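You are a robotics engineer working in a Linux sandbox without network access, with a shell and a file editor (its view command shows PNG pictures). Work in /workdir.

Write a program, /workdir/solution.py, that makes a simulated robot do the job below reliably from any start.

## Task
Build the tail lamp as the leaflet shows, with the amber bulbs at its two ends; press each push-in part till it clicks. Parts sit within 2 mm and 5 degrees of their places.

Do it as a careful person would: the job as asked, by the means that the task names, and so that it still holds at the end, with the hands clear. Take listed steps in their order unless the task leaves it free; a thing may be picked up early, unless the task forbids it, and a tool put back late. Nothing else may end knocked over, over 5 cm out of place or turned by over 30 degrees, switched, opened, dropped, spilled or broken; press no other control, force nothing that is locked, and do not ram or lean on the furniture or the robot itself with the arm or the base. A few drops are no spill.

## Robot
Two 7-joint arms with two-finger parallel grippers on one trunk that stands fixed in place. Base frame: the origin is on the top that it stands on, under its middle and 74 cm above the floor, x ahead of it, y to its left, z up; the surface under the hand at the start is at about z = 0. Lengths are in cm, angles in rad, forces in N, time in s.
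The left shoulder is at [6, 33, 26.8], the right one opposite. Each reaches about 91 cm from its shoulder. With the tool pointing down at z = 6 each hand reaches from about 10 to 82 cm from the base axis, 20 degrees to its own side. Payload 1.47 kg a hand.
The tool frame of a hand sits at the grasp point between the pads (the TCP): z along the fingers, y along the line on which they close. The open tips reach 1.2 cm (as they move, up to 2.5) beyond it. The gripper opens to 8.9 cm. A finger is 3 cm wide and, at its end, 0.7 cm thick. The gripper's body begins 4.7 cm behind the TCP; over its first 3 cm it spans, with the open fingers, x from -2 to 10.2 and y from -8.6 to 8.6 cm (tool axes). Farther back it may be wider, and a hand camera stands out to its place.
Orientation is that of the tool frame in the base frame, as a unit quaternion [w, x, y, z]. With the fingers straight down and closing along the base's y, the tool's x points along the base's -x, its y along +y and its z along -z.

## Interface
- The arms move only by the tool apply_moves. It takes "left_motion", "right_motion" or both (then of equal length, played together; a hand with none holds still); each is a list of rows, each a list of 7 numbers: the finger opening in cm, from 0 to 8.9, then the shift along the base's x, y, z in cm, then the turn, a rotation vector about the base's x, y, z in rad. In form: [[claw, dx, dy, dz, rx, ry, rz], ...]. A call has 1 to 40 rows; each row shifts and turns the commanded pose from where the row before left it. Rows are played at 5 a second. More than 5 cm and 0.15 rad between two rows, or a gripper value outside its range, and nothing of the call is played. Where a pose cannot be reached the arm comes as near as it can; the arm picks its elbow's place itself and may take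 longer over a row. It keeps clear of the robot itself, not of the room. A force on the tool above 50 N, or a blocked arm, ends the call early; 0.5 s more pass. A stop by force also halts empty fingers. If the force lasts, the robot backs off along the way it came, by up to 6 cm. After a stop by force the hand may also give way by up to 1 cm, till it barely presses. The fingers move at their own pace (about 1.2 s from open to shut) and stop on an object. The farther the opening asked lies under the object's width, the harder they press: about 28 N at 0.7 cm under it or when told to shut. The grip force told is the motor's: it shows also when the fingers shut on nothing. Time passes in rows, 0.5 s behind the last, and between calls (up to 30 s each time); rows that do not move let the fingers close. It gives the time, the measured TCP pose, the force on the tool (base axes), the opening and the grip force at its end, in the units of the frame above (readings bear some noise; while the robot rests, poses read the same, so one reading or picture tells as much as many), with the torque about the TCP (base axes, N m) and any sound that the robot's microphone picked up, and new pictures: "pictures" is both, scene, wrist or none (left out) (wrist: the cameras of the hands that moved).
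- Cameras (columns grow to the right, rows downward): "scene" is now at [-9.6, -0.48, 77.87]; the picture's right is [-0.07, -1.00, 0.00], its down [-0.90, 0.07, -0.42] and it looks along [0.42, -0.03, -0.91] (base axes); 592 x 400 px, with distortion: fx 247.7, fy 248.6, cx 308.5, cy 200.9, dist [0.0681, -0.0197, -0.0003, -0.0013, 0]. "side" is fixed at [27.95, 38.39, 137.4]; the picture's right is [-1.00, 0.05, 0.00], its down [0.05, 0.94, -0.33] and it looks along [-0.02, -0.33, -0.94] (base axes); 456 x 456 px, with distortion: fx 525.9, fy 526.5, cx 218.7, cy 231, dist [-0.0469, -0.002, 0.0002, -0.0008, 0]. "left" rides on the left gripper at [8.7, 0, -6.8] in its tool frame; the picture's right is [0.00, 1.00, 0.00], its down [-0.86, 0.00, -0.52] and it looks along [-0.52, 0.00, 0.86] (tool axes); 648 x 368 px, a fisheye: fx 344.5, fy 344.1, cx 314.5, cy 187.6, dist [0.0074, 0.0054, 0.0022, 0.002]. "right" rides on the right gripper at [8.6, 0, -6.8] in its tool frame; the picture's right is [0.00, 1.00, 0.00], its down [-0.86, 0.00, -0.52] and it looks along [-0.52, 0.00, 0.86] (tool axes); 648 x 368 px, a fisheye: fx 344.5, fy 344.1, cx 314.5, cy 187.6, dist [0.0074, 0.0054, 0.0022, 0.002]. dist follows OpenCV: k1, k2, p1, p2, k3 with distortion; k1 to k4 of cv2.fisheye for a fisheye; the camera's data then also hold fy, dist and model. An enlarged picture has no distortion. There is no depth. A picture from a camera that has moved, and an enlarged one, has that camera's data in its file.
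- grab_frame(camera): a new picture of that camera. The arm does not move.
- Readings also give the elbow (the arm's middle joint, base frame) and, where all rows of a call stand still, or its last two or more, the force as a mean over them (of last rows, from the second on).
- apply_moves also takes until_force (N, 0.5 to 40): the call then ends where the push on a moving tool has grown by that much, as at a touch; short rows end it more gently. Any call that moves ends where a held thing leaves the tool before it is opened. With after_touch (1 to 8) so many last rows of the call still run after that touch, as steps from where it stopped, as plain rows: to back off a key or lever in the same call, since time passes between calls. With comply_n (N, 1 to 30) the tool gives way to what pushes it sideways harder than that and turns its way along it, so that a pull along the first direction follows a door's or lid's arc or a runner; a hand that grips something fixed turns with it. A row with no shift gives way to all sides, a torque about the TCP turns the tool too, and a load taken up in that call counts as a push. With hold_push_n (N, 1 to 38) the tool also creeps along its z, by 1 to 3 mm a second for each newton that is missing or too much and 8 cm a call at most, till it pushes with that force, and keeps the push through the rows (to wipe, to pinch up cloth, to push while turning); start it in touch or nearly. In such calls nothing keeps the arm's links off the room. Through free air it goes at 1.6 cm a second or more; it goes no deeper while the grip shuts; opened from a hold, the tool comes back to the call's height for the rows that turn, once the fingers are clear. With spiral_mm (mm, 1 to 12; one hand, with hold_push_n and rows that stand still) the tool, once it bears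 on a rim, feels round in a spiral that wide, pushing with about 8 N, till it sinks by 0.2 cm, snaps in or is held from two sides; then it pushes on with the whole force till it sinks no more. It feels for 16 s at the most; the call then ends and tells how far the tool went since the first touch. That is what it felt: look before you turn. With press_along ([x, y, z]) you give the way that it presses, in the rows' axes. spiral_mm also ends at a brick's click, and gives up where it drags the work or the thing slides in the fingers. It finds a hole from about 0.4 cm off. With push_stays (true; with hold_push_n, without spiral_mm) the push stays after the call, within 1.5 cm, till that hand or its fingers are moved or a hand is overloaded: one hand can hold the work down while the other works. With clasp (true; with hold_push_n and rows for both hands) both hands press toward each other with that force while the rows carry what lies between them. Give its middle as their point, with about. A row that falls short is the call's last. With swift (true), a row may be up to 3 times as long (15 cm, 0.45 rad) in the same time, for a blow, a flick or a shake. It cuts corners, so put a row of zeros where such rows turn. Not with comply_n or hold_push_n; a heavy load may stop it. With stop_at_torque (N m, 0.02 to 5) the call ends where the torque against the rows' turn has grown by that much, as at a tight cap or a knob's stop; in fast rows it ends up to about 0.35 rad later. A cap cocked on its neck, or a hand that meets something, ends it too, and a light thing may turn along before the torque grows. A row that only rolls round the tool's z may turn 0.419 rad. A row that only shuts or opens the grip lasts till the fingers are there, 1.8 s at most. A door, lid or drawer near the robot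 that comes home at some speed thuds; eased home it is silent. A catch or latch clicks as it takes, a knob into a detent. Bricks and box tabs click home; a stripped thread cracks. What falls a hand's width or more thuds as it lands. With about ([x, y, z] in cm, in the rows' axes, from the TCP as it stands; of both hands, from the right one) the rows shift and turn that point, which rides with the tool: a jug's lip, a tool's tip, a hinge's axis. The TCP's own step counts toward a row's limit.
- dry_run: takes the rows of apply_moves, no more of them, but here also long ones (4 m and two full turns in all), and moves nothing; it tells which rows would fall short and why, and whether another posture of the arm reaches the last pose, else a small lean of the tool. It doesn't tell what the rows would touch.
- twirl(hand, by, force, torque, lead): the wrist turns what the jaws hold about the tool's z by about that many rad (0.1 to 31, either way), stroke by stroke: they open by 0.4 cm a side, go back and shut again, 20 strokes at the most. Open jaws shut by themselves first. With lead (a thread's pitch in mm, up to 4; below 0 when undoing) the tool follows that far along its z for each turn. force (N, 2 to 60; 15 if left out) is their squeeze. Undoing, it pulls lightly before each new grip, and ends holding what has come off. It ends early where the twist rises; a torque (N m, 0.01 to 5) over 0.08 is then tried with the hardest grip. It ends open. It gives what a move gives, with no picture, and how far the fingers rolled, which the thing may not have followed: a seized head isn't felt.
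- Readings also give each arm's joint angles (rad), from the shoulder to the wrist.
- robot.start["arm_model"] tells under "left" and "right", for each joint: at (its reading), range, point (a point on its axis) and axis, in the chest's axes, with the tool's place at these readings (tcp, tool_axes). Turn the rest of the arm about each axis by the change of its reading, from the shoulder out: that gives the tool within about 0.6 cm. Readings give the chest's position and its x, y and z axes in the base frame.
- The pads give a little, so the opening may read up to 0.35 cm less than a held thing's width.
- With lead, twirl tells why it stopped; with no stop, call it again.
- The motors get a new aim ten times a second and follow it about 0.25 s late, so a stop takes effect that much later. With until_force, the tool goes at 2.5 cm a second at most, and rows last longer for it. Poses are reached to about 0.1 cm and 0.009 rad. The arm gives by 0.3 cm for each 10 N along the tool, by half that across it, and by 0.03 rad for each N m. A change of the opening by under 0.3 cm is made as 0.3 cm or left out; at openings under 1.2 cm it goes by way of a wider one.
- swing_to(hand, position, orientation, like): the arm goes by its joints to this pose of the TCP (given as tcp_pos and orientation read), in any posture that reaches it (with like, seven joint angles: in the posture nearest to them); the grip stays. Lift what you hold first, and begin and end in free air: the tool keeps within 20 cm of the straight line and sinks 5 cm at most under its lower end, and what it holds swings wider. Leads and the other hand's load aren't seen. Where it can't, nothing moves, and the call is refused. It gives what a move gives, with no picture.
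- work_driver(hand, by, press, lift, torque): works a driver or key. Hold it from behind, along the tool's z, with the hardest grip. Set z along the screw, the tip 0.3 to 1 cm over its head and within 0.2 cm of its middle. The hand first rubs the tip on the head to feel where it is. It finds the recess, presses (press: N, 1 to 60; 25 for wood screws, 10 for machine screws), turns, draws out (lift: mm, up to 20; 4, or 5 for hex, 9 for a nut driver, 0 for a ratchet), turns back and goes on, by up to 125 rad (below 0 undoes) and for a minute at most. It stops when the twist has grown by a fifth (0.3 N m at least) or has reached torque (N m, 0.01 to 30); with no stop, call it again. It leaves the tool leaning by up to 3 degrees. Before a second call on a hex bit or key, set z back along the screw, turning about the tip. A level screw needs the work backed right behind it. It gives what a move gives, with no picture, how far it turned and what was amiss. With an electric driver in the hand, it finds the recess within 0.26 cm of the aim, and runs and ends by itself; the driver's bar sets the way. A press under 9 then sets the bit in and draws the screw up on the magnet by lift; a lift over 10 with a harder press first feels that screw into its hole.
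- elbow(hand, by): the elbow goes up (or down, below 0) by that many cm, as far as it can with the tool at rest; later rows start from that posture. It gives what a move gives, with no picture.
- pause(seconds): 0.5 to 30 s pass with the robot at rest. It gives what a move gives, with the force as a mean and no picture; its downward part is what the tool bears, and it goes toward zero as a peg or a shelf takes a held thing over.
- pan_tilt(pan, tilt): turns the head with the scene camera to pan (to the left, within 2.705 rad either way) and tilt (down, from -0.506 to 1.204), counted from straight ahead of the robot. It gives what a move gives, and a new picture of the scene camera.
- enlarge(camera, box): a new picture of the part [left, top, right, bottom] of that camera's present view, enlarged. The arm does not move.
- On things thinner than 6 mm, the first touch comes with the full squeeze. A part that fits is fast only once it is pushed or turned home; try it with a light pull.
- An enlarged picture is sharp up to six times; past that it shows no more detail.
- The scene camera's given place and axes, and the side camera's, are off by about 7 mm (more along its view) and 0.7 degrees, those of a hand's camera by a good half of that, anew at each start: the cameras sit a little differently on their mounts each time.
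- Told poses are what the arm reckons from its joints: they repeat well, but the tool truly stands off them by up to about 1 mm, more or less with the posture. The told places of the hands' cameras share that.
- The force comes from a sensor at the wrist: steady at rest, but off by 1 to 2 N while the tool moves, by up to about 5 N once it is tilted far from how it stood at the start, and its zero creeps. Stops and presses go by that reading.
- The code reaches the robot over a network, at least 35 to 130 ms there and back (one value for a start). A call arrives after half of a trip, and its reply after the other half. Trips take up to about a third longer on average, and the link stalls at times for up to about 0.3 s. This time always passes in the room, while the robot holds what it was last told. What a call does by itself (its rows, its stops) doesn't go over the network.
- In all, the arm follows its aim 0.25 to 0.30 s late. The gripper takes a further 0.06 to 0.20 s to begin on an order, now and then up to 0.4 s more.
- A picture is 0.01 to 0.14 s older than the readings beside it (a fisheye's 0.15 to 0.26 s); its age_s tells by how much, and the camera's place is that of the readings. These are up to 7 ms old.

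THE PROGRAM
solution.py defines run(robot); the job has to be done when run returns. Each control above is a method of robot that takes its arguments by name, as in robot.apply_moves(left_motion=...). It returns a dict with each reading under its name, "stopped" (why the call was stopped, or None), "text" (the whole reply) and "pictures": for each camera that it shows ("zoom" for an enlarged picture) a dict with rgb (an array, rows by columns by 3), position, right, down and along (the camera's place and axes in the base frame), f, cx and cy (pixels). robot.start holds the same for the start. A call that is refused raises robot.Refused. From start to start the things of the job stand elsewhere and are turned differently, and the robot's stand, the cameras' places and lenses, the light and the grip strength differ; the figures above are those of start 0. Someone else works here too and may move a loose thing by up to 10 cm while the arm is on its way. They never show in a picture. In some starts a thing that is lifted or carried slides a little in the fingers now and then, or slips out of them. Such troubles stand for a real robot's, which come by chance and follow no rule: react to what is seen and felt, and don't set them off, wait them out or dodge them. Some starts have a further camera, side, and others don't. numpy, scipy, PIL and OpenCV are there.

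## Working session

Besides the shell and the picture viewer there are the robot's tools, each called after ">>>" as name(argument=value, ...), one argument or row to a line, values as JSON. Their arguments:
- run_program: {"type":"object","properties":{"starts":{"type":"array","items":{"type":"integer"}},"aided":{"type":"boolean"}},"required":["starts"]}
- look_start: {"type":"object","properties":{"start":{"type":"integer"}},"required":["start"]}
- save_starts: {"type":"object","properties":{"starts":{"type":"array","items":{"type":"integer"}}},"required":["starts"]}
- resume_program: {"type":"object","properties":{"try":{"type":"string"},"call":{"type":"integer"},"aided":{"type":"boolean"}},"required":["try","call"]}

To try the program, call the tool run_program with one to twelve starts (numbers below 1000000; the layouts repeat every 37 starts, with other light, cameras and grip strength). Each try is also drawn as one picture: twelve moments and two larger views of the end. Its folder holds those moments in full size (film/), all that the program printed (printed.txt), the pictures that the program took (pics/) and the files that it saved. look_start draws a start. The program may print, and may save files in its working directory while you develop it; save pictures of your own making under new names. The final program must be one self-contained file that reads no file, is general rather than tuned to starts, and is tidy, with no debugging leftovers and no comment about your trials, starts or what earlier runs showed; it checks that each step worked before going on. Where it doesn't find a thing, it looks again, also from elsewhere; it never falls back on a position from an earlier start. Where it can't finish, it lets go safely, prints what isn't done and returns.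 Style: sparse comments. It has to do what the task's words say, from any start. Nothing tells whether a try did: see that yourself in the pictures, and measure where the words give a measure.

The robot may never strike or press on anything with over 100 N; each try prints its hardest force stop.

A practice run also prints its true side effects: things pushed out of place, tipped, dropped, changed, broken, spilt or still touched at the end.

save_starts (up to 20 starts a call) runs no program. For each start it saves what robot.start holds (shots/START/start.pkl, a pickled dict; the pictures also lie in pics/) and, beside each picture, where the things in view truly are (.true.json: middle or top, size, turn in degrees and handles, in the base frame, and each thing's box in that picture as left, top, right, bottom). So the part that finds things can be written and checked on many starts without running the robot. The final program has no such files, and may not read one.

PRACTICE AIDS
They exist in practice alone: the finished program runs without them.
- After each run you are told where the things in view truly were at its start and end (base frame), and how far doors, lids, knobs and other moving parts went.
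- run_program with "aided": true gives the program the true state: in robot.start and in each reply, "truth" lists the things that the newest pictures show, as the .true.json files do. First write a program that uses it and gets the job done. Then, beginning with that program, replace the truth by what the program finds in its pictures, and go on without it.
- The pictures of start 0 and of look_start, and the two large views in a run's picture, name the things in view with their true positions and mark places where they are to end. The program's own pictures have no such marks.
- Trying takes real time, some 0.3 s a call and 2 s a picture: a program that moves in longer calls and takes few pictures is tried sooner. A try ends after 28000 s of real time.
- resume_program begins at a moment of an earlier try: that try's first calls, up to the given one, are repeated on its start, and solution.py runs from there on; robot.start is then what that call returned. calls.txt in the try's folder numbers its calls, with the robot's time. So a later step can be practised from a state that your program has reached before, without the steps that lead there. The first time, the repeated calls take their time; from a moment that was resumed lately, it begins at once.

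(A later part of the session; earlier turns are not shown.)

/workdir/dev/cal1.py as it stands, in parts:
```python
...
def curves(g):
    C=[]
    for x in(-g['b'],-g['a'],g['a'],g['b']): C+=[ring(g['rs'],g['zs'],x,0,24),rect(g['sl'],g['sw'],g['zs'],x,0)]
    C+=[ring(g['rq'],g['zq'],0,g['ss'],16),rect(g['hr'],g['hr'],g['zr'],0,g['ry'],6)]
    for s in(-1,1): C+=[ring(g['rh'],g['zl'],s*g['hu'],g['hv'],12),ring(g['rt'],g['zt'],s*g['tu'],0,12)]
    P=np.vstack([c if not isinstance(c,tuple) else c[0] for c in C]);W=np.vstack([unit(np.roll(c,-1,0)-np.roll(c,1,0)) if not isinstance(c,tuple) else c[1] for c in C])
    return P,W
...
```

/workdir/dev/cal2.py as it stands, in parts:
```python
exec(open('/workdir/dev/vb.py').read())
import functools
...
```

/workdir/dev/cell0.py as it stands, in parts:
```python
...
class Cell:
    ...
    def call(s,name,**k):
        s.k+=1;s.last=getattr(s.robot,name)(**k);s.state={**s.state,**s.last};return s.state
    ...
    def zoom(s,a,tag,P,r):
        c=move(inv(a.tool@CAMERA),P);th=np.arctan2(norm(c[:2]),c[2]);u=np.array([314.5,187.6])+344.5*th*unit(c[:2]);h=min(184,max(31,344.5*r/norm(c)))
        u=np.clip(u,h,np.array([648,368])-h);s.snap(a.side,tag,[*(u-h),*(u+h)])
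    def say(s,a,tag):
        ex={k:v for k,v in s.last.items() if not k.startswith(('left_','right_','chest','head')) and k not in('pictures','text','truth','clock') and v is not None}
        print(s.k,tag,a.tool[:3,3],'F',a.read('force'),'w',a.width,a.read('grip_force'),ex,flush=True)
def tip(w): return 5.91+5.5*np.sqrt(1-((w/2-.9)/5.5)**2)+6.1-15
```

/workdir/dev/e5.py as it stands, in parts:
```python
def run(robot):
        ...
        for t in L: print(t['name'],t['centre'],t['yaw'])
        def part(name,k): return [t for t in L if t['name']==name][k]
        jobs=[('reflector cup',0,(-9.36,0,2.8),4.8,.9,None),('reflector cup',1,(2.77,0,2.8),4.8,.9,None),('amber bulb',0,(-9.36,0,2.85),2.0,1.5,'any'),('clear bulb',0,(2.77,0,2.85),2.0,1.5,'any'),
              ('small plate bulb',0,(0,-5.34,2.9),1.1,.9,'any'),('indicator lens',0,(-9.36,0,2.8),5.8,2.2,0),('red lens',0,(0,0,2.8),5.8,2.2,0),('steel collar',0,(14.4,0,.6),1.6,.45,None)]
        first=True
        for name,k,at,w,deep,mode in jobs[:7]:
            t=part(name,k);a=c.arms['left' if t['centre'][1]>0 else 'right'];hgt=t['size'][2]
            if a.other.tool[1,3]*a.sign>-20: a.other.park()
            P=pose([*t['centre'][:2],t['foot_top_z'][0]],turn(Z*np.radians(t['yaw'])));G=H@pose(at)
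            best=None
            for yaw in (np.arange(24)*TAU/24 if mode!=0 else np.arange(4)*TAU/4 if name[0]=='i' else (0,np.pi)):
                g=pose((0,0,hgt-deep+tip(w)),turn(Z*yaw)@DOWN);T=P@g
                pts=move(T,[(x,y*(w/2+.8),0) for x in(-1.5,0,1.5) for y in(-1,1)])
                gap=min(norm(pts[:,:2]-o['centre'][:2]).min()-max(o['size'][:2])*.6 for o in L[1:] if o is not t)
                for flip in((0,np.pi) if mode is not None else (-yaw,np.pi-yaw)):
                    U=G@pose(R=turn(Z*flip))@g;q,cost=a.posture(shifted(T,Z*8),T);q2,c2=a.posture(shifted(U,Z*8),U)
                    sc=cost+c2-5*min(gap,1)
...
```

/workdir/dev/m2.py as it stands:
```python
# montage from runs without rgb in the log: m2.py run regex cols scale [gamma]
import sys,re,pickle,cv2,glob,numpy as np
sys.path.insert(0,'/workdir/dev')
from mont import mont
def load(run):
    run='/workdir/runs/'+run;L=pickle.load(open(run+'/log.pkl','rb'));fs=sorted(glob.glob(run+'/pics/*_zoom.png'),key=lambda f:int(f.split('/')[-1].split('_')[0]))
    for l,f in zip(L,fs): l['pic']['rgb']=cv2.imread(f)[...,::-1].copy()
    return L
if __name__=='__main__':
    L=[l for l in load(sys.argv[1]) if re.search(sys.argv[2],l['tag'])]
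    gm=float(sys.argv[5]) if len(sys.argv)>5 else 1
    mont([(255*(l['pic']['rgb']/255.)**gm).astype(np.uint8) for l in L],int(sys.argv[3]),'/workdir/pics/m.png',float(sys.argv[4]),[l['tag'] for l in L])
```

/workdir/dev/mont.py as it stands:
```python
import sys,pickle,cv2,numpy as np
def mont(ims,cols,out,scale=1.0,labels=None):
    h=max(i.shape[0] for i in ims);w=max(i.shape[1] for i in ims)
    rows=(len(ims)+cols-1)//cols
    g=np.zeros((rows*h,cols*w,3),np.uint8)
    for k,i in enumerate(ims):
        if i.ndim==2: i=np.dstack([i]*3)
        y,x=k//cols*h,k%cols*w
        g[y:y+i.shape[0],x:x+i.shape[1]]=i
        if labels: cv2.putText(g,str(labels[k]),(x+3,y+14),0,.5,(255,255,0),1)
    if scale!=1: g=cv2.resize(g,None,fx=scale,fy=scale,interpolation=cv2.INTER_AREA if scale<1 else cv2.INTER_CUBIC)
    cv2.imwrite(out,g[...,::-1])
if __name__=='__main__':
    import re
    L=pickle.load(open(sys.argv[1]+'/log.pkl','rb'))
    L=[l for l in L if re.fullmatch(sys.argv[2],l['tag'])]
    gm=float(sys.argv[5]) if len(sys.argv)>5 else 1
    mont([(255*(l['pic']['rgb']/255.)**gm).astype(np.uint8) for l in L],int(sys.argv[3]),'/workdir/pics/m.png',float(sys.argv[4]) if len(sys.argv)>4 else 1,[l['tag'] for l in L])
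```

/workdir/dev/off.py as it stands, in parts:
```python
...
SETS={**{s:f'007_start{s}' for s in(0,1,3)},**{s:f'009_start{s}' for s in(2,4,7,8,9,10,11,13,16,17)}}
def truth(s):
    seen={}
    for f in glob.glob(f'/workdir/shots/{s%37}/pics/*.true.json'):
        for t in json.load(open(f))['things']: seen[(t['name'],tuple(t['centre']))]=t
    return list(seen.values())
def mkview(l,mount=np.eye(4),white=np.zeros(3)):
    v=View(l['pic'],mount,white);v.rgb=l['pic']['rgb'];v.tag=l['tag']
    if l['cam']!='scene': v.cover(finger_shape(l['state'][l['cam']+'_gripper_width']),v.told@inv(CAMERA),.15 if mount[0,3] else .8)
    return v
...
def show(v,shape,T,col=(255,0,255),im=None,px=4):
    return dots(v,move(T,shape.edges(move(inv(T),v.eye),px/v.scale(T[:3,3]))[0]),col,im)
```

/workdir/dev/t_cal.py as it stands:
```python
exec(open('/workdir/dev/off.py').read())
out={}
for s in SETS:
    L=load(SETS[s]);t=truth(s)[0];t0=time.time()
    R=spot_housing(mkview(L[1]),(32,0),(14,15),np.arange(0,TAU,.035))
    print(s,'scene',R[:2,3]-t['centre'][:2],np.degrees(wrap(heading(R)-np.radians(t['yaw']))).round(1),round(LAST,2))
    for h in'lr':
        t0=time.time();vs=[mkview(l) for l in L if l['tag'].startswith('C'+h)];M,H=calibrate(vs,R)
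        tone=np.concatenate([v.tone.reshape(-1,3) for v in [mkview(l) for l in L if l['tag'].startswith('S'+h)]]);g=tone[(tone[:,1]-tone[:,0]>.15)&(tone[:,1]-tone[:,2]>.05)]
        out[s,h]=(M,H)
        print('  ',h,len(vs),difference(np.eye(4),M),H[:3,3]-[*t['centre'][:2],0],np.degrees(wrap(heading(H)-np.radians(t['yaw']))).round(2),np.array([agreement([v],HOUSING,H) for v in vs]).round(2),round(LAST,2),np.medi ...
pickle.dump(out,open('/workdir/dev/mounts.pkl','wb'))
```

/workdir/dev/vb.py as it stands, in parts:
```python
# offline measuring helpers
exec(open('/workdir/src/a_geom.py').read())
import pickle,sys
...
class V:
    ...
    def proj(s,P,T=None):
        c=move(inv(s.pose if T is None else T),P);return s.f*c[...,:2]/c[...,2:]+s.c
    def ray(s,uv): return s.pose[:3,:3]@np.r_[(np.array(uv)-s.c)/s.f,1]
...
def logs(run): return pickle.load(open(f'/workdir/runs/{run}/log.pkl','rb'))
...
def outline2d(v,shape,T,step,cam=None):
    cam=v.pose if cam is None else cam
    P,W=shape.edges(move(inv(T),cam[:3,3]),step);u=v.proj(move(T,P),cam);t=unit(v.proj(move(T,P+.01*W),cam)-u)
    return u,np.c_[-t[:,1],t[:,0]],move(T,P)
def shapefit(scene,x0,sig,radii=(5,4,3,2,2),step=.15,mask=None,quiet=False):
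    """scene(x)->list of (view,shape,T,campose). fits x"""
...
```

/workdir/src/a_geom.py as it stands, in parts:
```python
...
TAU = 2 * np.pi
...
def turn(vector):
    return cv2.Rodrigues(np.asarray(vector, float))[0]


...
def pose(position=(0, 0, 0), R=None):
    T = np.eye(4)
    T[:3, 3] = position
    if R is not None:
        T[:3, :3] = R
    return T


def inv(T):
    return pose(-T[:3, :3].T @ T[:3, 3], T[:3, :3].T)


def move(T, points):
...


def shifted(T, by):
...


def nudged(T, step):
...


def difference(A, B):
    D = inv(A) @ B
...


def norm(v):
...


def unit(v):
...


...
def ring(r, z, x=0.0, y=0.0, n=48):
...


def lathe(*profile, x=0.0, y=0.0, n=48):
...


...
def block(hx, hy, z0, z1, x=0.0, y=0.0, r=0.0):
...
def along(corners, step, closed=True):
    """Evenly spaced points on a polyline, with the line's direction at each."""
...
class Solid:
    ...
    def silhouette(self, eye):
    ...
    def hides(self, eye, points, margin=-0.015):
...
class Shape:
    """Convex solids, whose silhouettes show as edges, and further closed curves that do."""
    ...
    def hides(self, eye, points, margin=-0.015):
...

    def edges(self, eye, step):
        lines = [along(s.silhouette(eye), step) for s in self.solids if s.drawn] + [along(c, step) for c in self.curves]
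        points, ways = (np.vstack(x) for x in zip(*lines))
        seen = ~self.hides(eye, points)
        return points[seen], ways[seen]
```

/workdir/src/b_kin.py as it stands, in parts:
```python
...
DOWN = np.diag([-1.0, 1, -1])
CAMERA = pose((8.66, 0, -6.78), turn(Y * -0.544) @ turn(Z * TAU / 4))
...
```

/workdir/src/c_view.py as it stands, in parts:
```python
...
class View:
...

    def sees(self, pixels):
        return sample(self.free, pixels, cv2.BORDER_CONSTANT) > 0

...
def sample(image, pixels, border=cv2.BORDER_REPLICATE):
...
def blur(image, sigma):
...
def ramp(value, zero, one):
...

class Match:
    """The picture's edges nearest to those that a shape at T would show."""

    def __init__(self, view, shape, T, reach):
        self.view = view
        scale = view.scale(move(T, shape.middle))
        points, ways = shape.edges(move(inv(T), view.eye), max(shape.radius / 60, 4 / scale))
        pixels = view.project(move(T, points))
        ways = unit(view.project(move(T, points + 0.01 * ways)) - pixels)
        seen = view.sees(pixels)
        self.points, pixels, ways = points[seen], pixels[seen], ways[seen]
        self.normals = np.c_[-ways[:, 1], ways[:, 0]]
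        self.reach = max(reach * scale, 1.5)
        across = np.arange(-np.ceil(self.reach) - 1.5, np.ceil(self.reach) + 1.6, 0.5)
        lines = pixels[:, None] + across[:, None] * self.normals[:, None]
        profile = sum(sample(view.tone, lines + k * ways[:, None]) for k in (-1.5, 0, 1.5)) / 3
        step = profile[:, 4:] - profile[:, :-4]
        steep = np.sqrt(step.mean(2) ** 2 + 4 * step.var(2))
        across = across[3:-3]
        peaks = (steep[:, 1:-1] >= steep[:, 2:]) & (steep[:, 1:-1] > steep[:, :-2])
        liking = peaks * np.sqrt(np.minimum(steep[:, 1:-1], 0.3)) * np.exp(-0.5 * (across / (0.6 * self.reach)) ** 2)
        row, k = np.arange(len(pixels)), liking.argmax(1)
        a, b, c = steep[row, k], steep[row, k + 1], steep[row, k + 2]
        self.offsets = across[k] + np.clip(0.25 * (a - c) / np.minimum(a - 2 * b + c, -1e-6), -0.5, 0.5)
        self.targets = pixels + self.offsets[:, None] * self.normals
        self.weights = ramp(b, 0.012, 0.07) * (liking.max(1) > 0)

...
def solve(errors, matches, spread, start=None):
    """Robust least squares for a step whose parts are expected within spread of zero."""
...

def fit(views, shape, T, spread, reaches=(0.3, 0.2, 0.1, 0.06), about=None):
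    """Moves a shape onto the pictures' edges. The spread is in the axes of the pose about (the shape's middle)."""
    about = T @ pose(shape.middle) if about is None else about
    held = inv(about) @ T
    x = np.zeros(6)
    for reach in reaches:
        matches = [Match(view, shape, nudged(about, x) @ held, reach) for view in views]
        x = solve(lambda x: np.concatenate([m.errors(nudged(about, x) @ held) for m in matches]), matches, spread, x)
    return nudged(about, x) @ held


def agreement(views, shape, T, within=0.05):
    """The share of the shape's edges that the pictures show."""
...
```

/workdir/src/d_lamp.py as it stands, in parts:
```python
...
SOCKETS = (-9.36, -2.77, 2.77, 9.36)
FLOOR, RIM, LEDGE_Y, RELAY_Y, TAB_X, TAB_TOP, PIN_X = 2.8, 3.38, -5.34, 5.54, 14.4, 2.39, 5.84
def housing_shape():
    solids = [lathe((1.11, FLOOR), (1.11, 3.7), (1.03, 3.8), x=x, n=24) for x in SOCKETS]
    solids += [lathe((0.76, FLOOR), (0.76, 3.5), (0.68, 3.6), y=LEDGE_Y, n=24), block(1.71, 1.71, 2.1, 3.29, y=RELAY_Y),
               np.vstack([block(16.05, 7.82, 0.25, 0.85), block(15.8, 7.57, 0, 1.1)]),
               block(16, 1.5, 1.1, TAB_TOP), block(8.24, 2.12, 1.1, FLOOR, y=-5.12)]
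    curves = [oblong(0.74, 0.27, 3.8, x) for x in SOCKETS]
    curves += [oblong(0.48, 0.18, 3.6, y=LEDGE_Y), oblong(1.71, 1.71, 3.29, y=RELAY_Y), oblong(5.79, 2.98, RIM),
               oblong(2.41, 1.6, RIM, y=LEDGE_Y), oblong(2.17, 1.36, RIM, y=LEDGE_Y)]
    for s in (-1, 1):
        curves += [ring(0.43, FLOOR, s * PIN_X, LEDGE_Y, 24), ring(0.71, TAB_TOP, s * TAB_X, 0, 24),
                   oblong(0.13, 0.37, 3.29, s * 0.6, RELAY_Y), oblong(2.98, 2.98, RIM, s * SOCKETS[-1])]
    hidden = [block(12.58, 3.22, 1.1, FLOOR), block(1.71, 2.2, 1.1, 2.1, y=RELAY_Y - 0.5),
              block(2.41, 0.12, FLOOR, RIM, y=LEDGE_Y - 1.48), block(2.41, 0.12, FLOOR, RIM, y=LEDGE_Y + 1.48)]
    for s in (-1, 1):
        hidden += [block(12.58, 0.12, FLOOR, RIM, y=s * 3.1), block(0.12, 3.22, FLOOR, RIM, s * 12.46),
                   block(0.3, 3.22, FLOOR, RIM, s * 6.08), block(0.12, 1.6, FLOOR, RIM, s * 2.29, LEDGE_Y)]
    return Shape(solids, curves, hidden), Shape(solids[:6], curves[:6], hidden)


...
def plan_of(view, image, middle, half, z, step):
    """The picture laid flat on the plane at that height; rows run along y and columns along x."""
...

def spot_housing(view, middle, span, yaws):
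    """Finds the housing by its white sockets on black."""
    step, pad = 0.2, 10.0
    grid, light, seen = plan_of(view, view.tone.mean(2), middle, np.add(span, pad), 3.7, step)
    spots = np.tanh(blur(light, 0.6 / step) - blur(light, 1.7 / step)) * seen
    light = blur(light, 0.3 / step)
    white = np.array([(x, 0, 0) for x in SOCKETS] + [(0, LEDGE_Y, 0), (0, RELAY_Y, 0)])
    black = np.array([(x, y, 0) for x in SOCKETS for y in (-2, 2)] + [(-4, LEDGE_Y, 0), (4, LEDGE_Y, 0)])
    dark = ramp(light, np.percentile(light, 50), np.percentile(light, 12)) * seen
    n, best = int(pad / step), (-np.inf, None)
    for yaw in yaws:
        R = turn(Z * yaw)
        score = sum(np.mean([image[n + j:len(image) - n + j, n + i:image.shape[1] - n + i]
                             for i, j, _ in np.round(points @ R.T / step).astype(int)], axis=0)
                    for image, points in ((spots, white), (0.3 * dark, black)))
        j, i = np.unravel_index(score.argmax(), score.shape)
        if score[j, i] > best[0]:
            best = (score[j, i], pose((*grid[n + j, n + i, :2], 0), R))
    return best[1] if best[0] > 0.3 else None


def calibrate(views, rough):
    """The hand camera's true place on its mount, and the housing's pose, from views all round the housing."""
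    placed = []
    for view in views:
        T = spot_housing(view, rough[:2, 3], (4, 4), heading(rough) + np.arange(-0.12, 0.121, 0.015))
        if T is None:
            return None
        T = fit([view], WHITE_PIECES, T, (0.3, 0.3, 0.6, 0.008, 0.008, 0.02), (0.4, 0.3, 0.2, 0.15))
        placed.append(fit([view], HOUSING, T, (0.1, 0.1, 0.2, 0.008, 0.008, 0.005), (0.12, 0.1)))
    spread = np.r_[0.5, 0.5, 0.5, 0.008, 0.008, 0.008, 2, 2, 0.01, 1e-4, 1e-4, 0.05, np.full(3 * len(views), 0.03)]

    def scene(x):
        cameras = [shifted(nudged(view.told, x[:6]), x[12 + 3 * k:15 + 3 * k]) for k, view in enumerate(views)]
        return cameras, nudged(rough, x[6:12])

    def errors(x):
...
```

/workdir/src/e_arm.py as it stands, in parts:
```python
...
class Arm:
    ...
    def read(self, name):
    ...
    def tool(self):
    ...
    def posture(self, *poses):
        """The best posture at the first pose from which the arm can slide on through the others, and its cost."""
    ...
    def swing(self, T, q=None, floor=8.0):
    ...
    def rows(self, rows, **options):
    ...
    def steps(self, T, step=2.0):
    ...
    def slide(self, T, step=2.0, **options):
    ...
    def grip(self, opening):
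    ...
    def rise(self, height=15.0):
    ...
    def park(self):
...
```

View /workdir/pics/m.png

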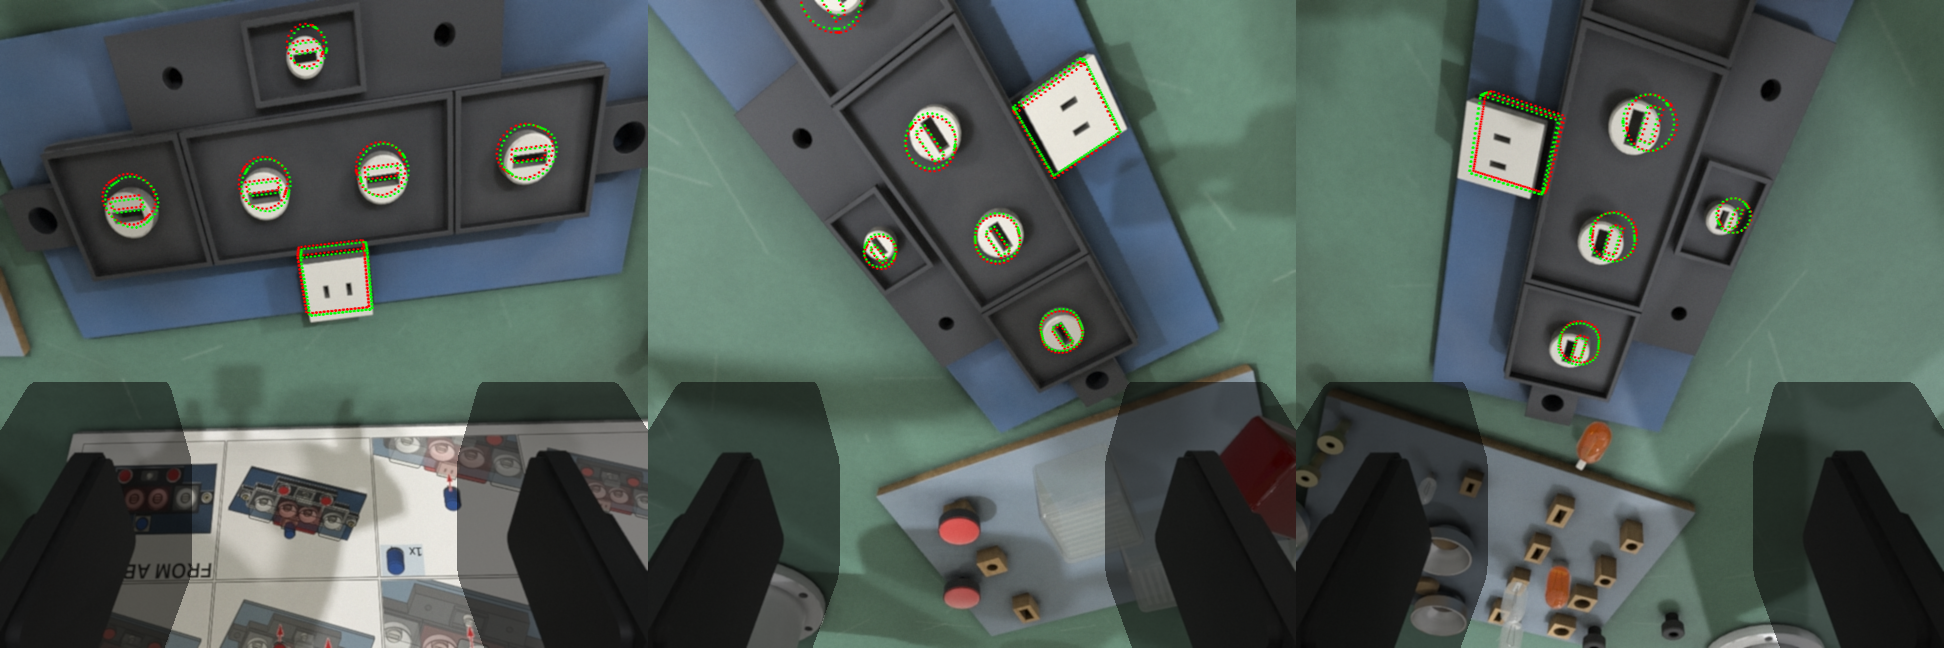

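```bash
cd /workdir; python3 - <<'E'
s=open('src/a_geom.py').read()
s=s[:s.index("    def edges(self, eye, step):")]+'''    def edges(self, eye, step, outline=False):
        """Points on the edges seen from eye, and their directions; with outline, only those against the background."""
        lines = [along(s.silhouette(eye), step) for s in self.solids if s.drawn]
        lines += [] if outline else [along(c, step) for c in self.curves]
        points, ways = (np.vstack(x) for x in zip(*lines))
        seen = ~self.hides(eye, points)
        if outline:
            seen &= ~np.any([s.hides(eye, 2 * points - eye) for s in self.solids if s.drawn], axis=0)
        return points[seen], ways[seen]
'''
open('src/a_geom.py','w').write(s)
s=open('src/c_view.py').read()
s=s.replace('''    """The picture's edges nearest to those that a shape at T would show."""

    def __init__(self, view, shape, T, reach):''','''    """The picture's edges nearest to those that a shape at T would show; with a cue, where that cue drops outward."""

    def __init__(self, view, shape, T, reach, cue=None):''')
s=s.replace("max(shape.radius / 60, 4 / scale))","max(shape.radius / 60, 4 / scale), bool(cue))")
s=s.replace('''        profile = sum(sample(view.tone, lines + k * ways[:, None]) for k in (-1.5, 0, 1.5)) / 3
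        step = profile[:, 4:] - profile[:, :-4]
        steep = np.sqrt(step.mean(2) ** 2 + 4 * step.var(2))
''','''        profile = sum(sample(view.map(cue) if cue else view.tone, lines + k * ways[:, None]) for k in (-1.5, 0, 1.5)) / 3
        step = profile[:, 4:] - profile[:, :-4]
        steep = np.maximum(step, 0) if cue else np.sqrt(step.mean(2) ** 2 + 4 * step.var(2))
''')
s=s.replace("np.sqrt(np.minimum(steep[:, 1:-1], 0.3))","np.sqrt(np.minimum(steep[:, 1:-1], 0.5))")
s=s.replace("reaches=(0.3, 0.2, 0.1, 0.06), about=None):","reaches, cue=None, about=None):").replace("nudged(about, x) @ held, reach) for","nudged(about, x) @ held, reach, cue) for")
s=s.replace('''    def sees(self''','''    def map(self, cue):
        if cue not in self.maps:
            self.maps[cue] = cue(*np.moveaxis(self.tone, 2, 0)).astype(np.float32)
        return self.maps[cue]

    def sees(self''')
s=s.replace('''class Match:''','''def light(r, g, b):
    return (r + g + b) / 3


class Match:''')
open('src/c_view.py','w').write(s)
s=open('src/d_lamp.py').read()
a=s.index("def spot_housing");b=s.index("def calibrate")
s=s[:a]+'''def spot_housing(view, middle, span, yaws):
    """Finds the housing by its white sockets on black."""
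    step, pad = 0.2, 10.0
    grid, shade, seen = plan_of(view, view.map(light), middle, np.add(span, pad), 3.6, step)
    black, grey = np.percentile(shade[seen], (6, 50))
    bright = blur((ramp(shade, black + 0.7, black + 1.0) * seen).astype(np.float32), 0.6 / step)
    dark = blur((ramp(shade, black + 0.8, black + 0.5) * seen).astype(np.float32), 0.3 / step)
    spots = np.array([(x, 0, 0) for x in SOCKETS] + [(0, LEDGE_Y, 0), (0, RELAY_Y, 0)])
    ground = np.array([(x, y, 0) for x in SOCKETS for y in (-2, 2)] + [(x, LEDGE_Y, 0) for x in (-6, -3, 3, 6)])
    n, best = int(pad / step), (-np.inf, None)
    for yaw in yaws:
        R = turn(Z * yaw)
        score = np.prod([np.mean([image[n + j:len(image) - n + j, n + i:image.shape[1] - n + i]
                                  for i, j, _ in np.round(points @ R.T / step).astype(int)], axis=0)
                         for image, points in ((bright, spots), (dark, ground))], axis=0)
        j, i = np.unravel_index(score.argmax(), score.shape)
        if score[j, i] > best[0]:
            best = (score[j, i], pose((*grid[n + j, n + i, :2], 0), R))
    return best[1] if best[0] > 0.25 else None


'''+s[b:]
s=s.replace("black, grey = np.percentile(shade[seen], (6, 50))","black = np.percentile(shade[seen], 5)")
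s=s.replace("(0.3, 0.3, 0.6, 0.008, 0.008, 0.02), (0.4, 0.3, 0.2, 0.15))","(0.5, 0.5, 0.8, 0.008, 0.008, 0.03), (0.7, 0.5, 0.3, 0.2), light)")
s=s.replace("Shape(solids[:6], curves[:6], hidden)","Shape(solids[:6], (), hidden)")
open('src/d_lamp.py','w').write(s)
E
sed -i 's/round(LAST,2)/round(time.time()-t0,1)/g' dev/t_cal.py;python3 dev/t_cal.py | cut -c1-100
```

```text
0 scene [0.2 1.8] -0.6 0.1
   l 3 [ 0.119  0.445 -0.165  0.006 -0.001 -0.001] [ 0.07 -0.07 -0.  ] -0.26 [0.83 0.79 0.82] 0.6 4.
   r 3 [ 0.587  0.093 -0.802  0.009  0.004  0.002] [ 0.081 -0.09  -0.   ] -0.12 [0.82 0.81 0.82] 0.6
1 scene [-0.2  0.7] -0.9 0.1
   l 3 [ 0.112 -0.117 -0.64   0.003 -0.    -0.   ] [-0.059  0.055 -0.   ] -0.85 [0.7  0.69 0.72] 0.6
   r 3 [-0.089 -0.161 -0.386  0.002 -0.005 -0.003] [-0.08   0.041 -0.   ] -0.36 [0.78 0.78 0.75] 0.6
3 scene [1.5 0.2] 0.7 0.1
   l 3 [-0.032 -0.089 -0.613  0.006 -0.001 -0.001] [ 0.118 -0.011 -0.   ] 0.13 [0.74 0.75 0.71] 0.6 
   r 3 [ 0.034 -0.348  0.007  0.003  0.004  0.002] [0.154 0.032 0.   ] 0.09 [0.72 0.7  0.72] 0.6 4.7
2 scene [0.1 0.1] 0.2 0.1
   l 3 [ 0.066  0.188 -0.951  0.001 -0.006 -0.004] [-0.058 -0.013 -0.   ] 0.18 [0.77 0.72 0.72] 0.6 
   r 3 [0.245 0.243 0.034 0.    0.002 0.   ] [ 0.055  0.056 -0.   ] -0.4 [0.86 0.8  0.81] 0.6 4.84 [
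4 scene [ 1.5 -0.1] 0.5 0.1
   l 3 [ 0.202  0.119  0.041  0.003  0.001 -0.   ] [-0.025  0.097 -0.   ] -0.06 [0.88 0.83 0.83] 0.6
   r 3 [-0.221  0.005  0.101  0.004  0.002  0.001] [-0.012 -0.007  0.   ] 0.21 [0.86 0.8  0.79] 0.6 
7 scene [-0.3  1.3] 1.4 0.2
   l 3 [-0.414  0.232 -0.806 -0.001 -0.006 -0.003] [ 0.076  0.056 -0.   ] 0.57 [0.85 0.8  0.81] 0.6 
   r 3 [-0.067 -0.069 -0.395 -0.001 -0.009 -0.006] [ 0.113  0.098 -0.   ] 0.56 [0.82 0.78 0.76] 0.5 
8 scene [0.6 1.1] -0.3 0.1
   l 3 [-0.105 -0.071 -1.324  0.005  0.001  0.001] [ 0.013  0.14  -0.   ] -0.34 [0.66 0.63 0.62] 0.6
   r 3 [ 0.023 -0.066  0.261  0.004  0.005  0.003] [-0.05   0.101  0.   ] 0.09 [0.84 0.8  0.81] 0.4 
9 scene [0.7 0.8] -0.3 0.1
   l 3 [-0.146  0.724  0.101 -0.001  0.002  0.002] [-0.003  0.138 -0.   ] 0.28 [0.8  0.77 0.76] 0.5 
   r 3 [ 0.05   0.366 -0.346  0.006 -0.004 -0.002] [ 0.049  0.134 -0.   ] 0.27 [0.69 0.65 0.66] 0.4 
10 scene [1.3 1.3] 1.5 0.1
   l 3 [ 0.391  0.501  0.36   0.004  0.001 -0.001] [-0.072  0.002  0.   ] 0.43 [0.81 0.78 0.79] 0.4 
   r 3 [-0.159  0.233 -0.137  0.002  0.007  0.004] [-0.052 -0.015 -0.   ] 0.1 [0.84 0.79 0.77] 0.4 4
11 scene [-1.7 -0.9] -0.3 0.1
   l 3 [ 0.235  0.051 -1.251 -0.002 -0.001 -0.001] [-0.057 -0.039 -0.   ] -0.73 [0.8  0.78 0.78] 0.4
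   r 3 [ 0.13   0.061 -0.371  0.001 -0.001 -0.001] [-0.043 -0.083 -0.   ] -0.34 [0.84 0.81 0.8 ] 0.4
13 scene [-0.2 -0.2] 0.2 0.1
   l 3 [-0.471  0.422 -0.49  -0.004  0.001  0.001] [-0.01   0.036 -0.   ] 0.5 [0.81 0.8  0.8 ] 0.4 4
   r 3 [-0.06   0.472  0.22   0.006  0.007  0.004] [-0.008  0.092 -0.   ] 0.3 [0.74 0.68 0.71] 0.4 4
16 scene [ 0.4 -0.2] 0.4 0.1
   l 3 [ 0.05   0.168 -0.657  0.001 -0.001 -0.001] [-0.052  0.055 -0.   ] -0.02 [0.83 0.79 0.79] 0.4
   r 3 [-0.344 -0.193  0.29   0.005  0.004  0.003] [-0.123  0.032  0.   ] 0.1 [0.79 0.78 0.76] 0.4 4
17 scene [ 0.2 -0.5] 0.5 0.1
   l 3 [ 0.23   0.149 -0.648  0.007  0.002  0.   ] [-0.059  0.036 -0.   ] 0.19 [0.82 0.74 0.78] 0.4 
   r 3 [ 0.057  0.039 -0.033  0.006  0.004  0.002] [-0.094 -0.119 -0.   ] 0.58 [0.74 0.69 0.69] 0.4 
```

```bash
cd /workdir; cat > dev/meas.py <<'E'
exec(open('/workdir/dev/vb.py').read())
import functools
MT=pickle.load(open('/workdir/dev/mounts.pkl','rb'))
VW={l['tag']:V(l,MT[9,l['tag'][0].lower()][0]) for l in logs('005_start9') if len(l['tag'])==2 and l['tag'][0] in 'RL'}
order=['R0','R1','R2','R3','R4','R5','R6','L0','L1','L2','L3','L4','L5']
def tri(**k):
    A=0;b=0
    for t,(u,v) in k.items():
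        i=order.index(t);d=unit(VW[t].ray(((u-i%5*356.4)/.55,(v-i//5*356.4)/.55)));M=np.eye(3)-np.outer(d,d);A=A+M;b=b+M@VW[t].pose[:3,3]
    return np.linalg.solve(A,b)
out=[]
def meas(name,build,P,insts,radii=(7,5,4,3,2,2),sg=.2):
    names=list(P);n=len(names);f=functools.lru_cache(8)(lambda t:build(**dict(zip(names,t))))
    x0=list(P.values());sig=[sg]*n
    for T,tags,s in insts: x0+=[0]*6;sig+=s
    def scene(x): return [(VW[t],f(tuple(x[:n])),nudged(T,x[n+6*i:n+6*i+6]),None) for i,(T,tags,s) in enumerate(insts) for t in tags.split()]
    x,e=shapefit(scene,x0,sig,radii,.08,quiet=True);print(name,' '.join(f'{k}={v:.2f}({s:.2f})' for k,v,s in zip(names,x,e)))
    for v,sh,T,_ in scene(x)[:3]:
        c=v.proj(move(T,sh.middle));h=int(sh.radius*1.25*v.f/norm(T[:3,3]-v.pose[:3,3]));k=200/h;M=np.array([[k,0,200-k*c[0]],[0,k,200-k*c[1]]])
        im=cv2.warpAffine((255*(v.rgb/255.)**.7).astype(np.uint8),M,(400,400),flags=cv2.INTER_CUBIC)
        for u in outline2d(v,sh,T,sh.radius/14)[0]: cv2.circle(im,tuple(((M@[*u,1])*8).astype(int)),8,(255,0,255),-1,cv2.LINE_AA,3)
        out.append(im)
UP=[.3,.3,.003,.002,.002,.002];UPY=UP[:5]+[.1]
if __name__=='__main__':
    p=tri(R0=(188,182),R1=(525,222),R2=(884,232));print(p)
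    meas('relay',lambda r,h,rb,z0,z1,c:Shape([lathe((r,z1),(r,h-c),(r-c,h)),lathe((rb,z0),(rb,z1))]),dict(r=1.25,h=p[2]-.9,rb=1.3,z0=.9,z1=1.3,c=.15),[(pose((*p[:2],.9)),'R0 R1 R2',UP)])
    p=tri(R3=(1253,186),R4=(1606,187),R2=(815,298));print(p)
    meas('refl',lambda r,z0,z1,rr,h:Shape([lathe((r,z0),(r,z1))],[ring(rr,z1+.01)]),dict(r=1.4,z0=p[2]-.9-.7,z1=p[2]-.9-.1,rr=1.3,h=0),[(pose((*p[:2],.9)),'R3 R4 R2',UP)])
    p=tri(L4=(667,812),L5=(739,823));print(p)
    meas('collar',lambda r,z0,h,rs,rh:Shape([lathe((r,z0),(r,h)),lathe((rs,0),(rs,z0))],[ring(r,h),ring(rh,h)]),dict(r=.8,z0=1.75,h=2.2,rs=.38,rh=.27),[(pose((*p[:2],.9)),'L4 L5',UP)])
    p=tri(L3=(225,977),L5=(941,1024));p2=tri(L2=(1454,537),L5=(1035,997));print(p,p2)
    meas('grommet',lambda r,z0,h,rs,rh,c:Shape([lathe((r-c,z0),(r,z0+c),(r,h-c),(r-c,h)),lathe((rs,0),(rs,z0))],[ring(rh,h)]),dict(r=1.05,z0=p[2]-.8,h=p[2],rs=.63,rh=.45,c=.1),[(pose((*p[:2],0)),'L3 L5',UP),(pose((*p2[:2],0)),'L2 L5',UP)])
    def bulb(r,r0,z0,z1,z2,z3,hx,hy):
        a=np.linspace(0,1.45,6);return Shape([lathe((r0,z0),(r,z1),*zip(r*np.cos(a),z2+(z3-z2)*np.sin(a))),block(hx,hy,0,z0)])
    meas('bulb',bulb,dict(r=1,r0=.6,z0=1.,z1=1.7,z2=2.8,z3=3.7,hx=.65,hy=.2),[(pose((32.5,42.4,.9),turn(Z*np.radians(147))),'L3 L5',UPY),(pose((25.8,39.4,.9),turn(Z*np.radians(-171))),'L2 L3 L4',UPY),(pose((26.6,34.1,.9),turn(Z*np.radians(-174))),'L4 L5',UPY),(pose((25.6,28.9,.9),turn(Z*np.radians(-50))),'L0 L4 L5',UPY)])
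    mont(out,5,'/workdir/pics/m.png',.8)
E
python3 dev/meas.py
```

```text
[ 30.55  -28.507   4.94 ]
relay r=1.40(0.00) h=4.07(0.07) rb=1.44(0.00) z0=1.10(0.01) z1=1.60(0.00) c=0.12(0.07)
[ 19.001 -24.082   2.572]
refl r=1.49(0.00) z0=0.96(0.01) z1=1.85(0.00) rr=1.49(0.00) h=0.00(0.10)
[33.87  31.554  3.062]
collar r=0.80(0.00) z0=1.73(0.00) h=2.24(0.00) rs=0.40(0.00) rh=0.28(0.00)
[24.228 55.695  0.182] [18.618 49.011  1.438]
grommet r=1.19(0.00) z0=-0.52(0.02) h=0.17(0.02) rs=0.63(0.10) rh=0.40(0.01) c=0.21(0.02)
bulb r=0.98(0.00) r0=0.80(0.01) z0=0.98(0.01) z1=1.38(0.01) z2=2.99(0.01) z3=3.68(0.01) hx=0.67(0.00) hy=0.24(0.00)
```

View /workdir/pics/m.png

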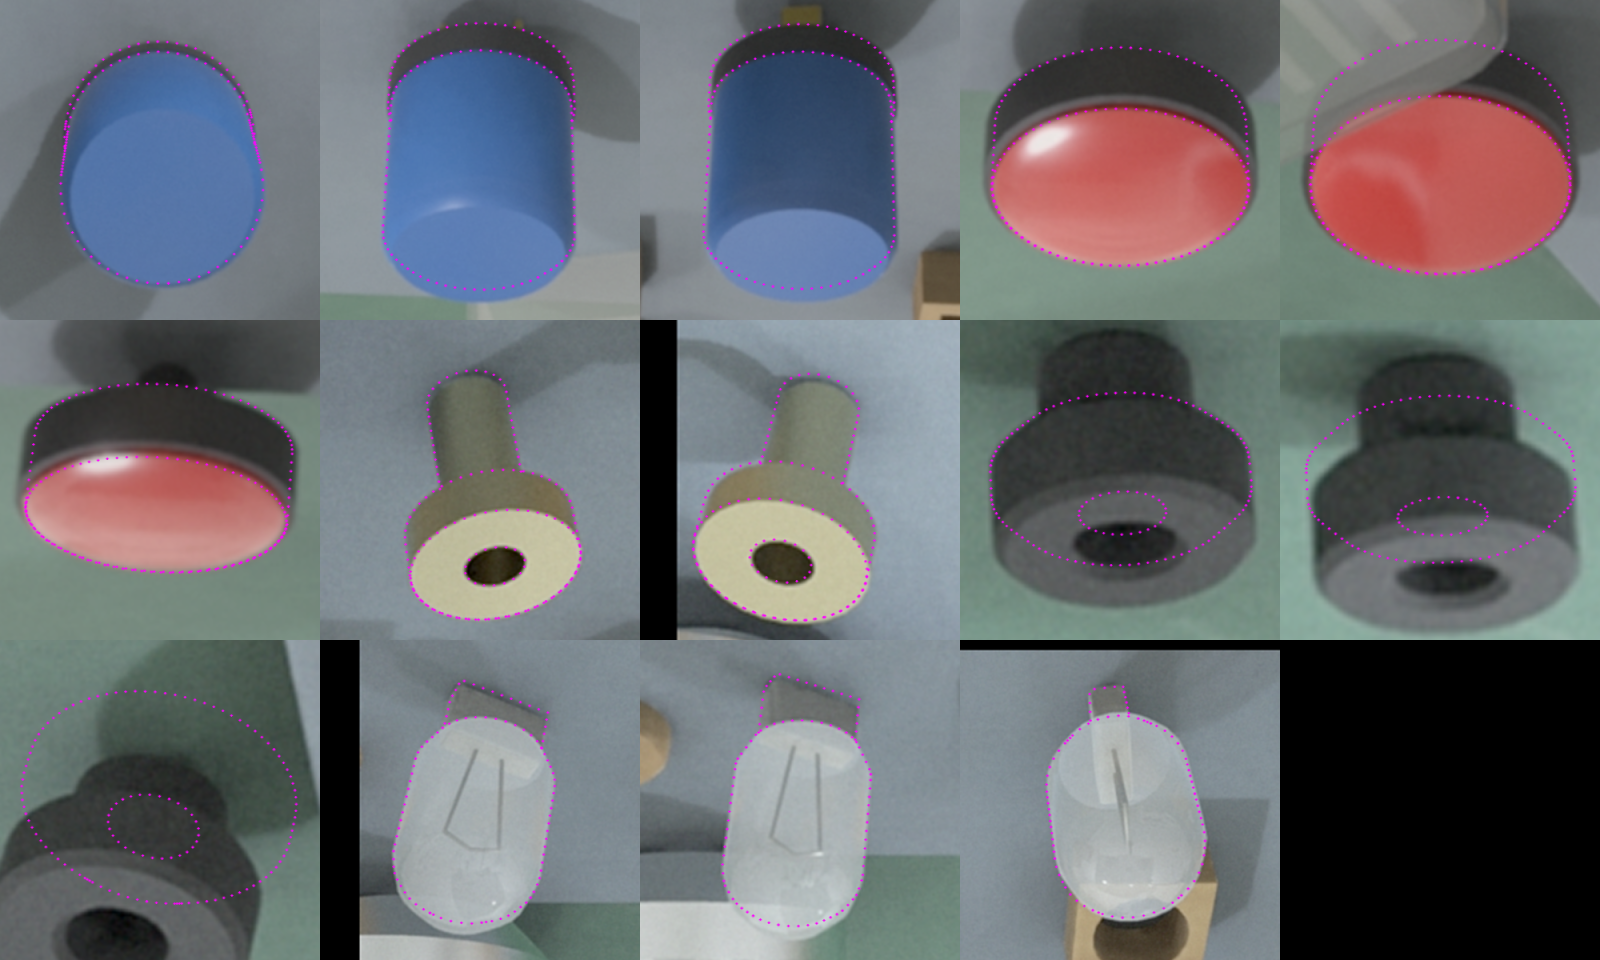

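```bash
cd /workdir; python3 - <<'E'
__name__='x'
exec(open('/workdir/dev/meas.py').read())
def pl(t,u,v,z):
    i=order.index(t);d=VW[t].ray(((u-i%5*356.4)/.55,(v-i//5*356.4)/.55));e=VW[t].pose[:3,3];return e+d*(z-e[2])/d[2]
for z in(1.5,1.8,2.1): print(z,pl('L3',225,977,z),pl('L5',941,1024,z),pl('L2',1454,537,z),pl('L5',1035,997,z))
exec(open('/workdir/dev/off.py').read())
vs=[mkview(l,MT[9,'l'][0]) for l in load(SETS[9]) if l['tag'][:2]=='Sl']
G=Shape([lathe((1,.9),(1.05,1.),(1.05,1.6),(1,1.7)),lathe((.63,0),(.63,.9))],[ring(.45,1.7)])
def dark(r,g,b): return -g
for p in(pl('L3',225,977,1.7),pl('L2',1454,537,1.7)):
    T=fit(vs,G,pose((*p[:2],0)),(1,1,.5,.001,.001,.001),(1,.7,.5,.3,.2),dark);print(T[:3,3],agreement(vs,G,T,.1))
print(MT[9,'l'][1],MT[9,'r'][1])
for t in truth(9): print(t['name'],t['centre'],t['yaw'],t['tilt'],t['foot_top_z'])
E
```

```text
1.5 [24.471 53.35   1.5  ] [24.511 52.806  1.5  ] [18.548 49.033  1.5  ] [18.756 48.733  1.5  ]
1.8 [24.524 52.816  1.8  ] [24.578 52.149  1.8  ] [18.862 48.913  1.8  ] [18.929 48.151  1.8  ]
2.1 [24.576 52.282  2.1  ] [24.645 51.492  2.1  ] [19.175 48.793  2.1  ] [19.102 47.569  2.1  ]
[24.428 53.511  0.103] 0.7784321406334084
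[18.714 49.068  0.1  ] 0.6962308118908397
[[ 0.022  1.    -0.    34.497]
 [-1.     0.022  0.     4.138]
 [ 0.     0.     1.    -0.   ]
 [ 0.     0.     0.     1.   ]] [[ 0.022  1.    -0.    34.549]
 [-1.     0.022 -0.     4.134]
 [-0.     0.     1.    -0.   ]
 [ 0.     0.     0.     1.   ]]
tail lamp housing [34.5, 4.0, 1.9] -89.0 0 [0.0, 3.8]
reflector cup [45.8, 26.1, 1.8] 52.0 0 [0.9, 2.7]
reflector cup [43.8, 33.4, 1.8] 3.0 0 [0.9, 2.7]
reflector cup [34.9, 48.3, 1.4] 163.0 22 [-0.6, 3.4]
reflector cup [35.8, 36.2, 1.8] -90.0 0 [0.9, 2.7]
steel collar [19.9, 24.7, 1.0] 7.0 43 [-0.4, 2.4]
steel collar [33.8, 31.5, 2.0] 19.0 0 [0.9, 3.1]
amber bulb [26.6, 34.1, 2.8] -174.0 0 [0.9, 4.6]
clear bulb [32.5, 42.4, 2.8] 147.0 0 [0.9, 4.6]
clear bulb [25.8, 39.4, 2.8] -171.0 0 [0.9, 4.6]
amber bulb [25.6, 28.9, 2.8] -50.0 0 [0.9, 4.6]
small plate bulb [38.7, 24.4, 1.2] 29.0 0 [0.0, 2.4]
red lens [47.4, -24.9, 3.0] 85.0 16 [0.0, 6.0]
indicator lens [33.6, -19.6, 3.2] -93.0 0 [0.9, 5.4]
indicator lens [19.6, -17.9, 3.2] -3.0 0 [0.9, 5.4]
small plate lens [32.4, -36.3, 2.5] 10.0 0 [0.9, 4.1]
```

```bash
cd /workdir; sed -i "s/if not k.startswith(('left_','right_','chest','head'))/if not k.startswith(('left','right','chest','head','stopped in'))/; s/ex={k:v for/ex={k:str(v)[:150] for/" dev/cell0.py; cat > dev/e6.py <<'E'
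def run(robot):
    c=Cell(robot);sys.stdout=open('out.txt','w');c.room.leaflet=(52,-25,35);c.room.left=58
    MT=pickle.load(open('/workdir/dev/mounts.pkl','rb'))
    def exact(a,T):
        for k in range(3):
            e=difference(a.tool,T)
            if norm(e[:3])<.025 and k: break
            a.rows(a.steps(T)+[np.zeros(6)]*2)
        print('   exact',k,T[:3,3]-a.tool[:3,3])
    try:
        for a in sorted(c.arms.values(),key=lambda a:-a.sign*a.tool[1,3]): a.park()
        jobs=[('grommet',(18.7,49.07,0),0,1.85,2.1,.55,(14.4,0,1.3),.7),('collar',(33.87,31.55,.9),0,2.2,1.6,.4,(14.4,0,1.4),1.57),('bulb',(32.5,42.4,.9),147,3.7,2,1.3,(9.36,0,2.9),0),('sbulb',(38.7,24.4,0),29,2.4,1.1,.7,(0,-5.34,2.9),0),
              ('cup',(45.8,26.1,.9),0,1.8,4.8,.5,(-9.36,0,2.8),1.57),('refl',(19,-24.08,.9),0,1.9,3.1,.6,(5.84,-5.34,1.8),0),('relay',(30.55,-28.5,.9),0,4.3,2.8,1.5,(0,5.54,2.2),1.57),('slens',(32.4,-36.3,.9),10,3.2,4.2,1.2,(0,-5.34,2.85),1.57),('ilens',(33.6,-19.6,.9),-93,4.5,5.8,1.5,(9.36,0,2.85),0)]
        for name,at,yaw,hgt,w,deep,to,az in jobs:
            a=c.arms['left' if at[1]>0 else 'right'];b=a.other;H=MT[9,a.side[0]][1];b.park()
            P=pose(at,turn(Z*np.radians(yaw)));best=None
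            for f in(0,np.pi):
                g=pose((0,0,hgt-deep+tip(w)),turn(Z*(az+f))@DOWN);T=P@g;q,cost=a.posture(shifted(T,Z*8),T)
                if best is None or cost<best[0]: best=(cost,g,T,q)
            _,g,T,q=best;print('==',name)
            a.grip(w+1.);a.swing(shifted(T,Z*8),q);exact(a,shifted(T,Z*2.5));a.slide(T,until_force=6);c.say(a,'down')
            a.grip(max(0,w-1));c.say(a,'grip');a.slide(shifted(T,Z*8))
            for k,yw in enumerate((1.57,0)):
                Ts=[pose((36,5*a.sign,30),turn(Z*(yw+f))@DOWN) for f in(0,np.pi)];a.swing(min(Ts,key=lambda T:a.posture(T)[1]));m=a.tool[:3,3]-Z*(tip(w)+hgt/2-deep)
                if k==0:
                    d=np.array([0,a.sign,0.]);cs=[pose(m-d*24,np.c_[np.cross(-Z,d),-Z,d]@turn(Z*r))@inv(CAMERA) for r in np.arange(8)*TAU/8]
                    b.swing(min(cs,key=lambda T:b.posture(T)[1]))
                c.call('pause',seconds=.5);c.zoom(b,f'{name} side{k}',m,max(hgt,w)*.6+.8);c.log[-1]['held']=a.tool@inv(g)
            c.zoom(a,f'{name} own',m,4);c.log[-1]['held']=a.tool@inv(g);b.park()
            Us=[H@pose(to,turn(Z*f))@g for f in((0,np.pi) if name not in('grommet','collar','refl') else (-az+(name=='refl')*1.571,np.pi-az+(name=='refl')*1.571))];U=min(Us,key=lambda U:a.posture(shifted(U,Z*8),U)[1])
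            a.swing(shifted(U,Z*8),a.posture(shifted(U,Z*8),U)[0]);exact(a,shifted(U,Z*2.3));c.zoom(a,name+' hover',a.tool[:3,3]-Z*3,4.5);print('goal',U[:3,3])
            a.rows([[0,0,-.1,0,0,0]]*32,until_force=3);c.say(a,'touch')
            if a.tool[2,3]>U[2,3]+.6: a.rows([np.zeros(6)]*4,hold_push_n=8,spiral_mm=3);c.say(a,'spiral')
            for F in(8,14,20,26,32):
                if name=='cup' or c.last.get('heard'): break
                a.rows([np.zeros(6)]*5,hold_push_n=F,comply_n=2);c.say(a,f'push{F}')
            a.grip(w+.8);c.say(a,'open');a.slide(shifted(a.tool,Z*3));c.zoom(a,name+' after',move(H,to)+Z,4.5);a.rise(13)
    finally: pickle.dump(c.log,open('log.pkl','wb'));sys.stdout.flush()
E
cat src/a_geom.py src/b_kin.py src/e_arm.py dev/cell0.py dev/e6.py > solution.py
```

```text
(no output)
```

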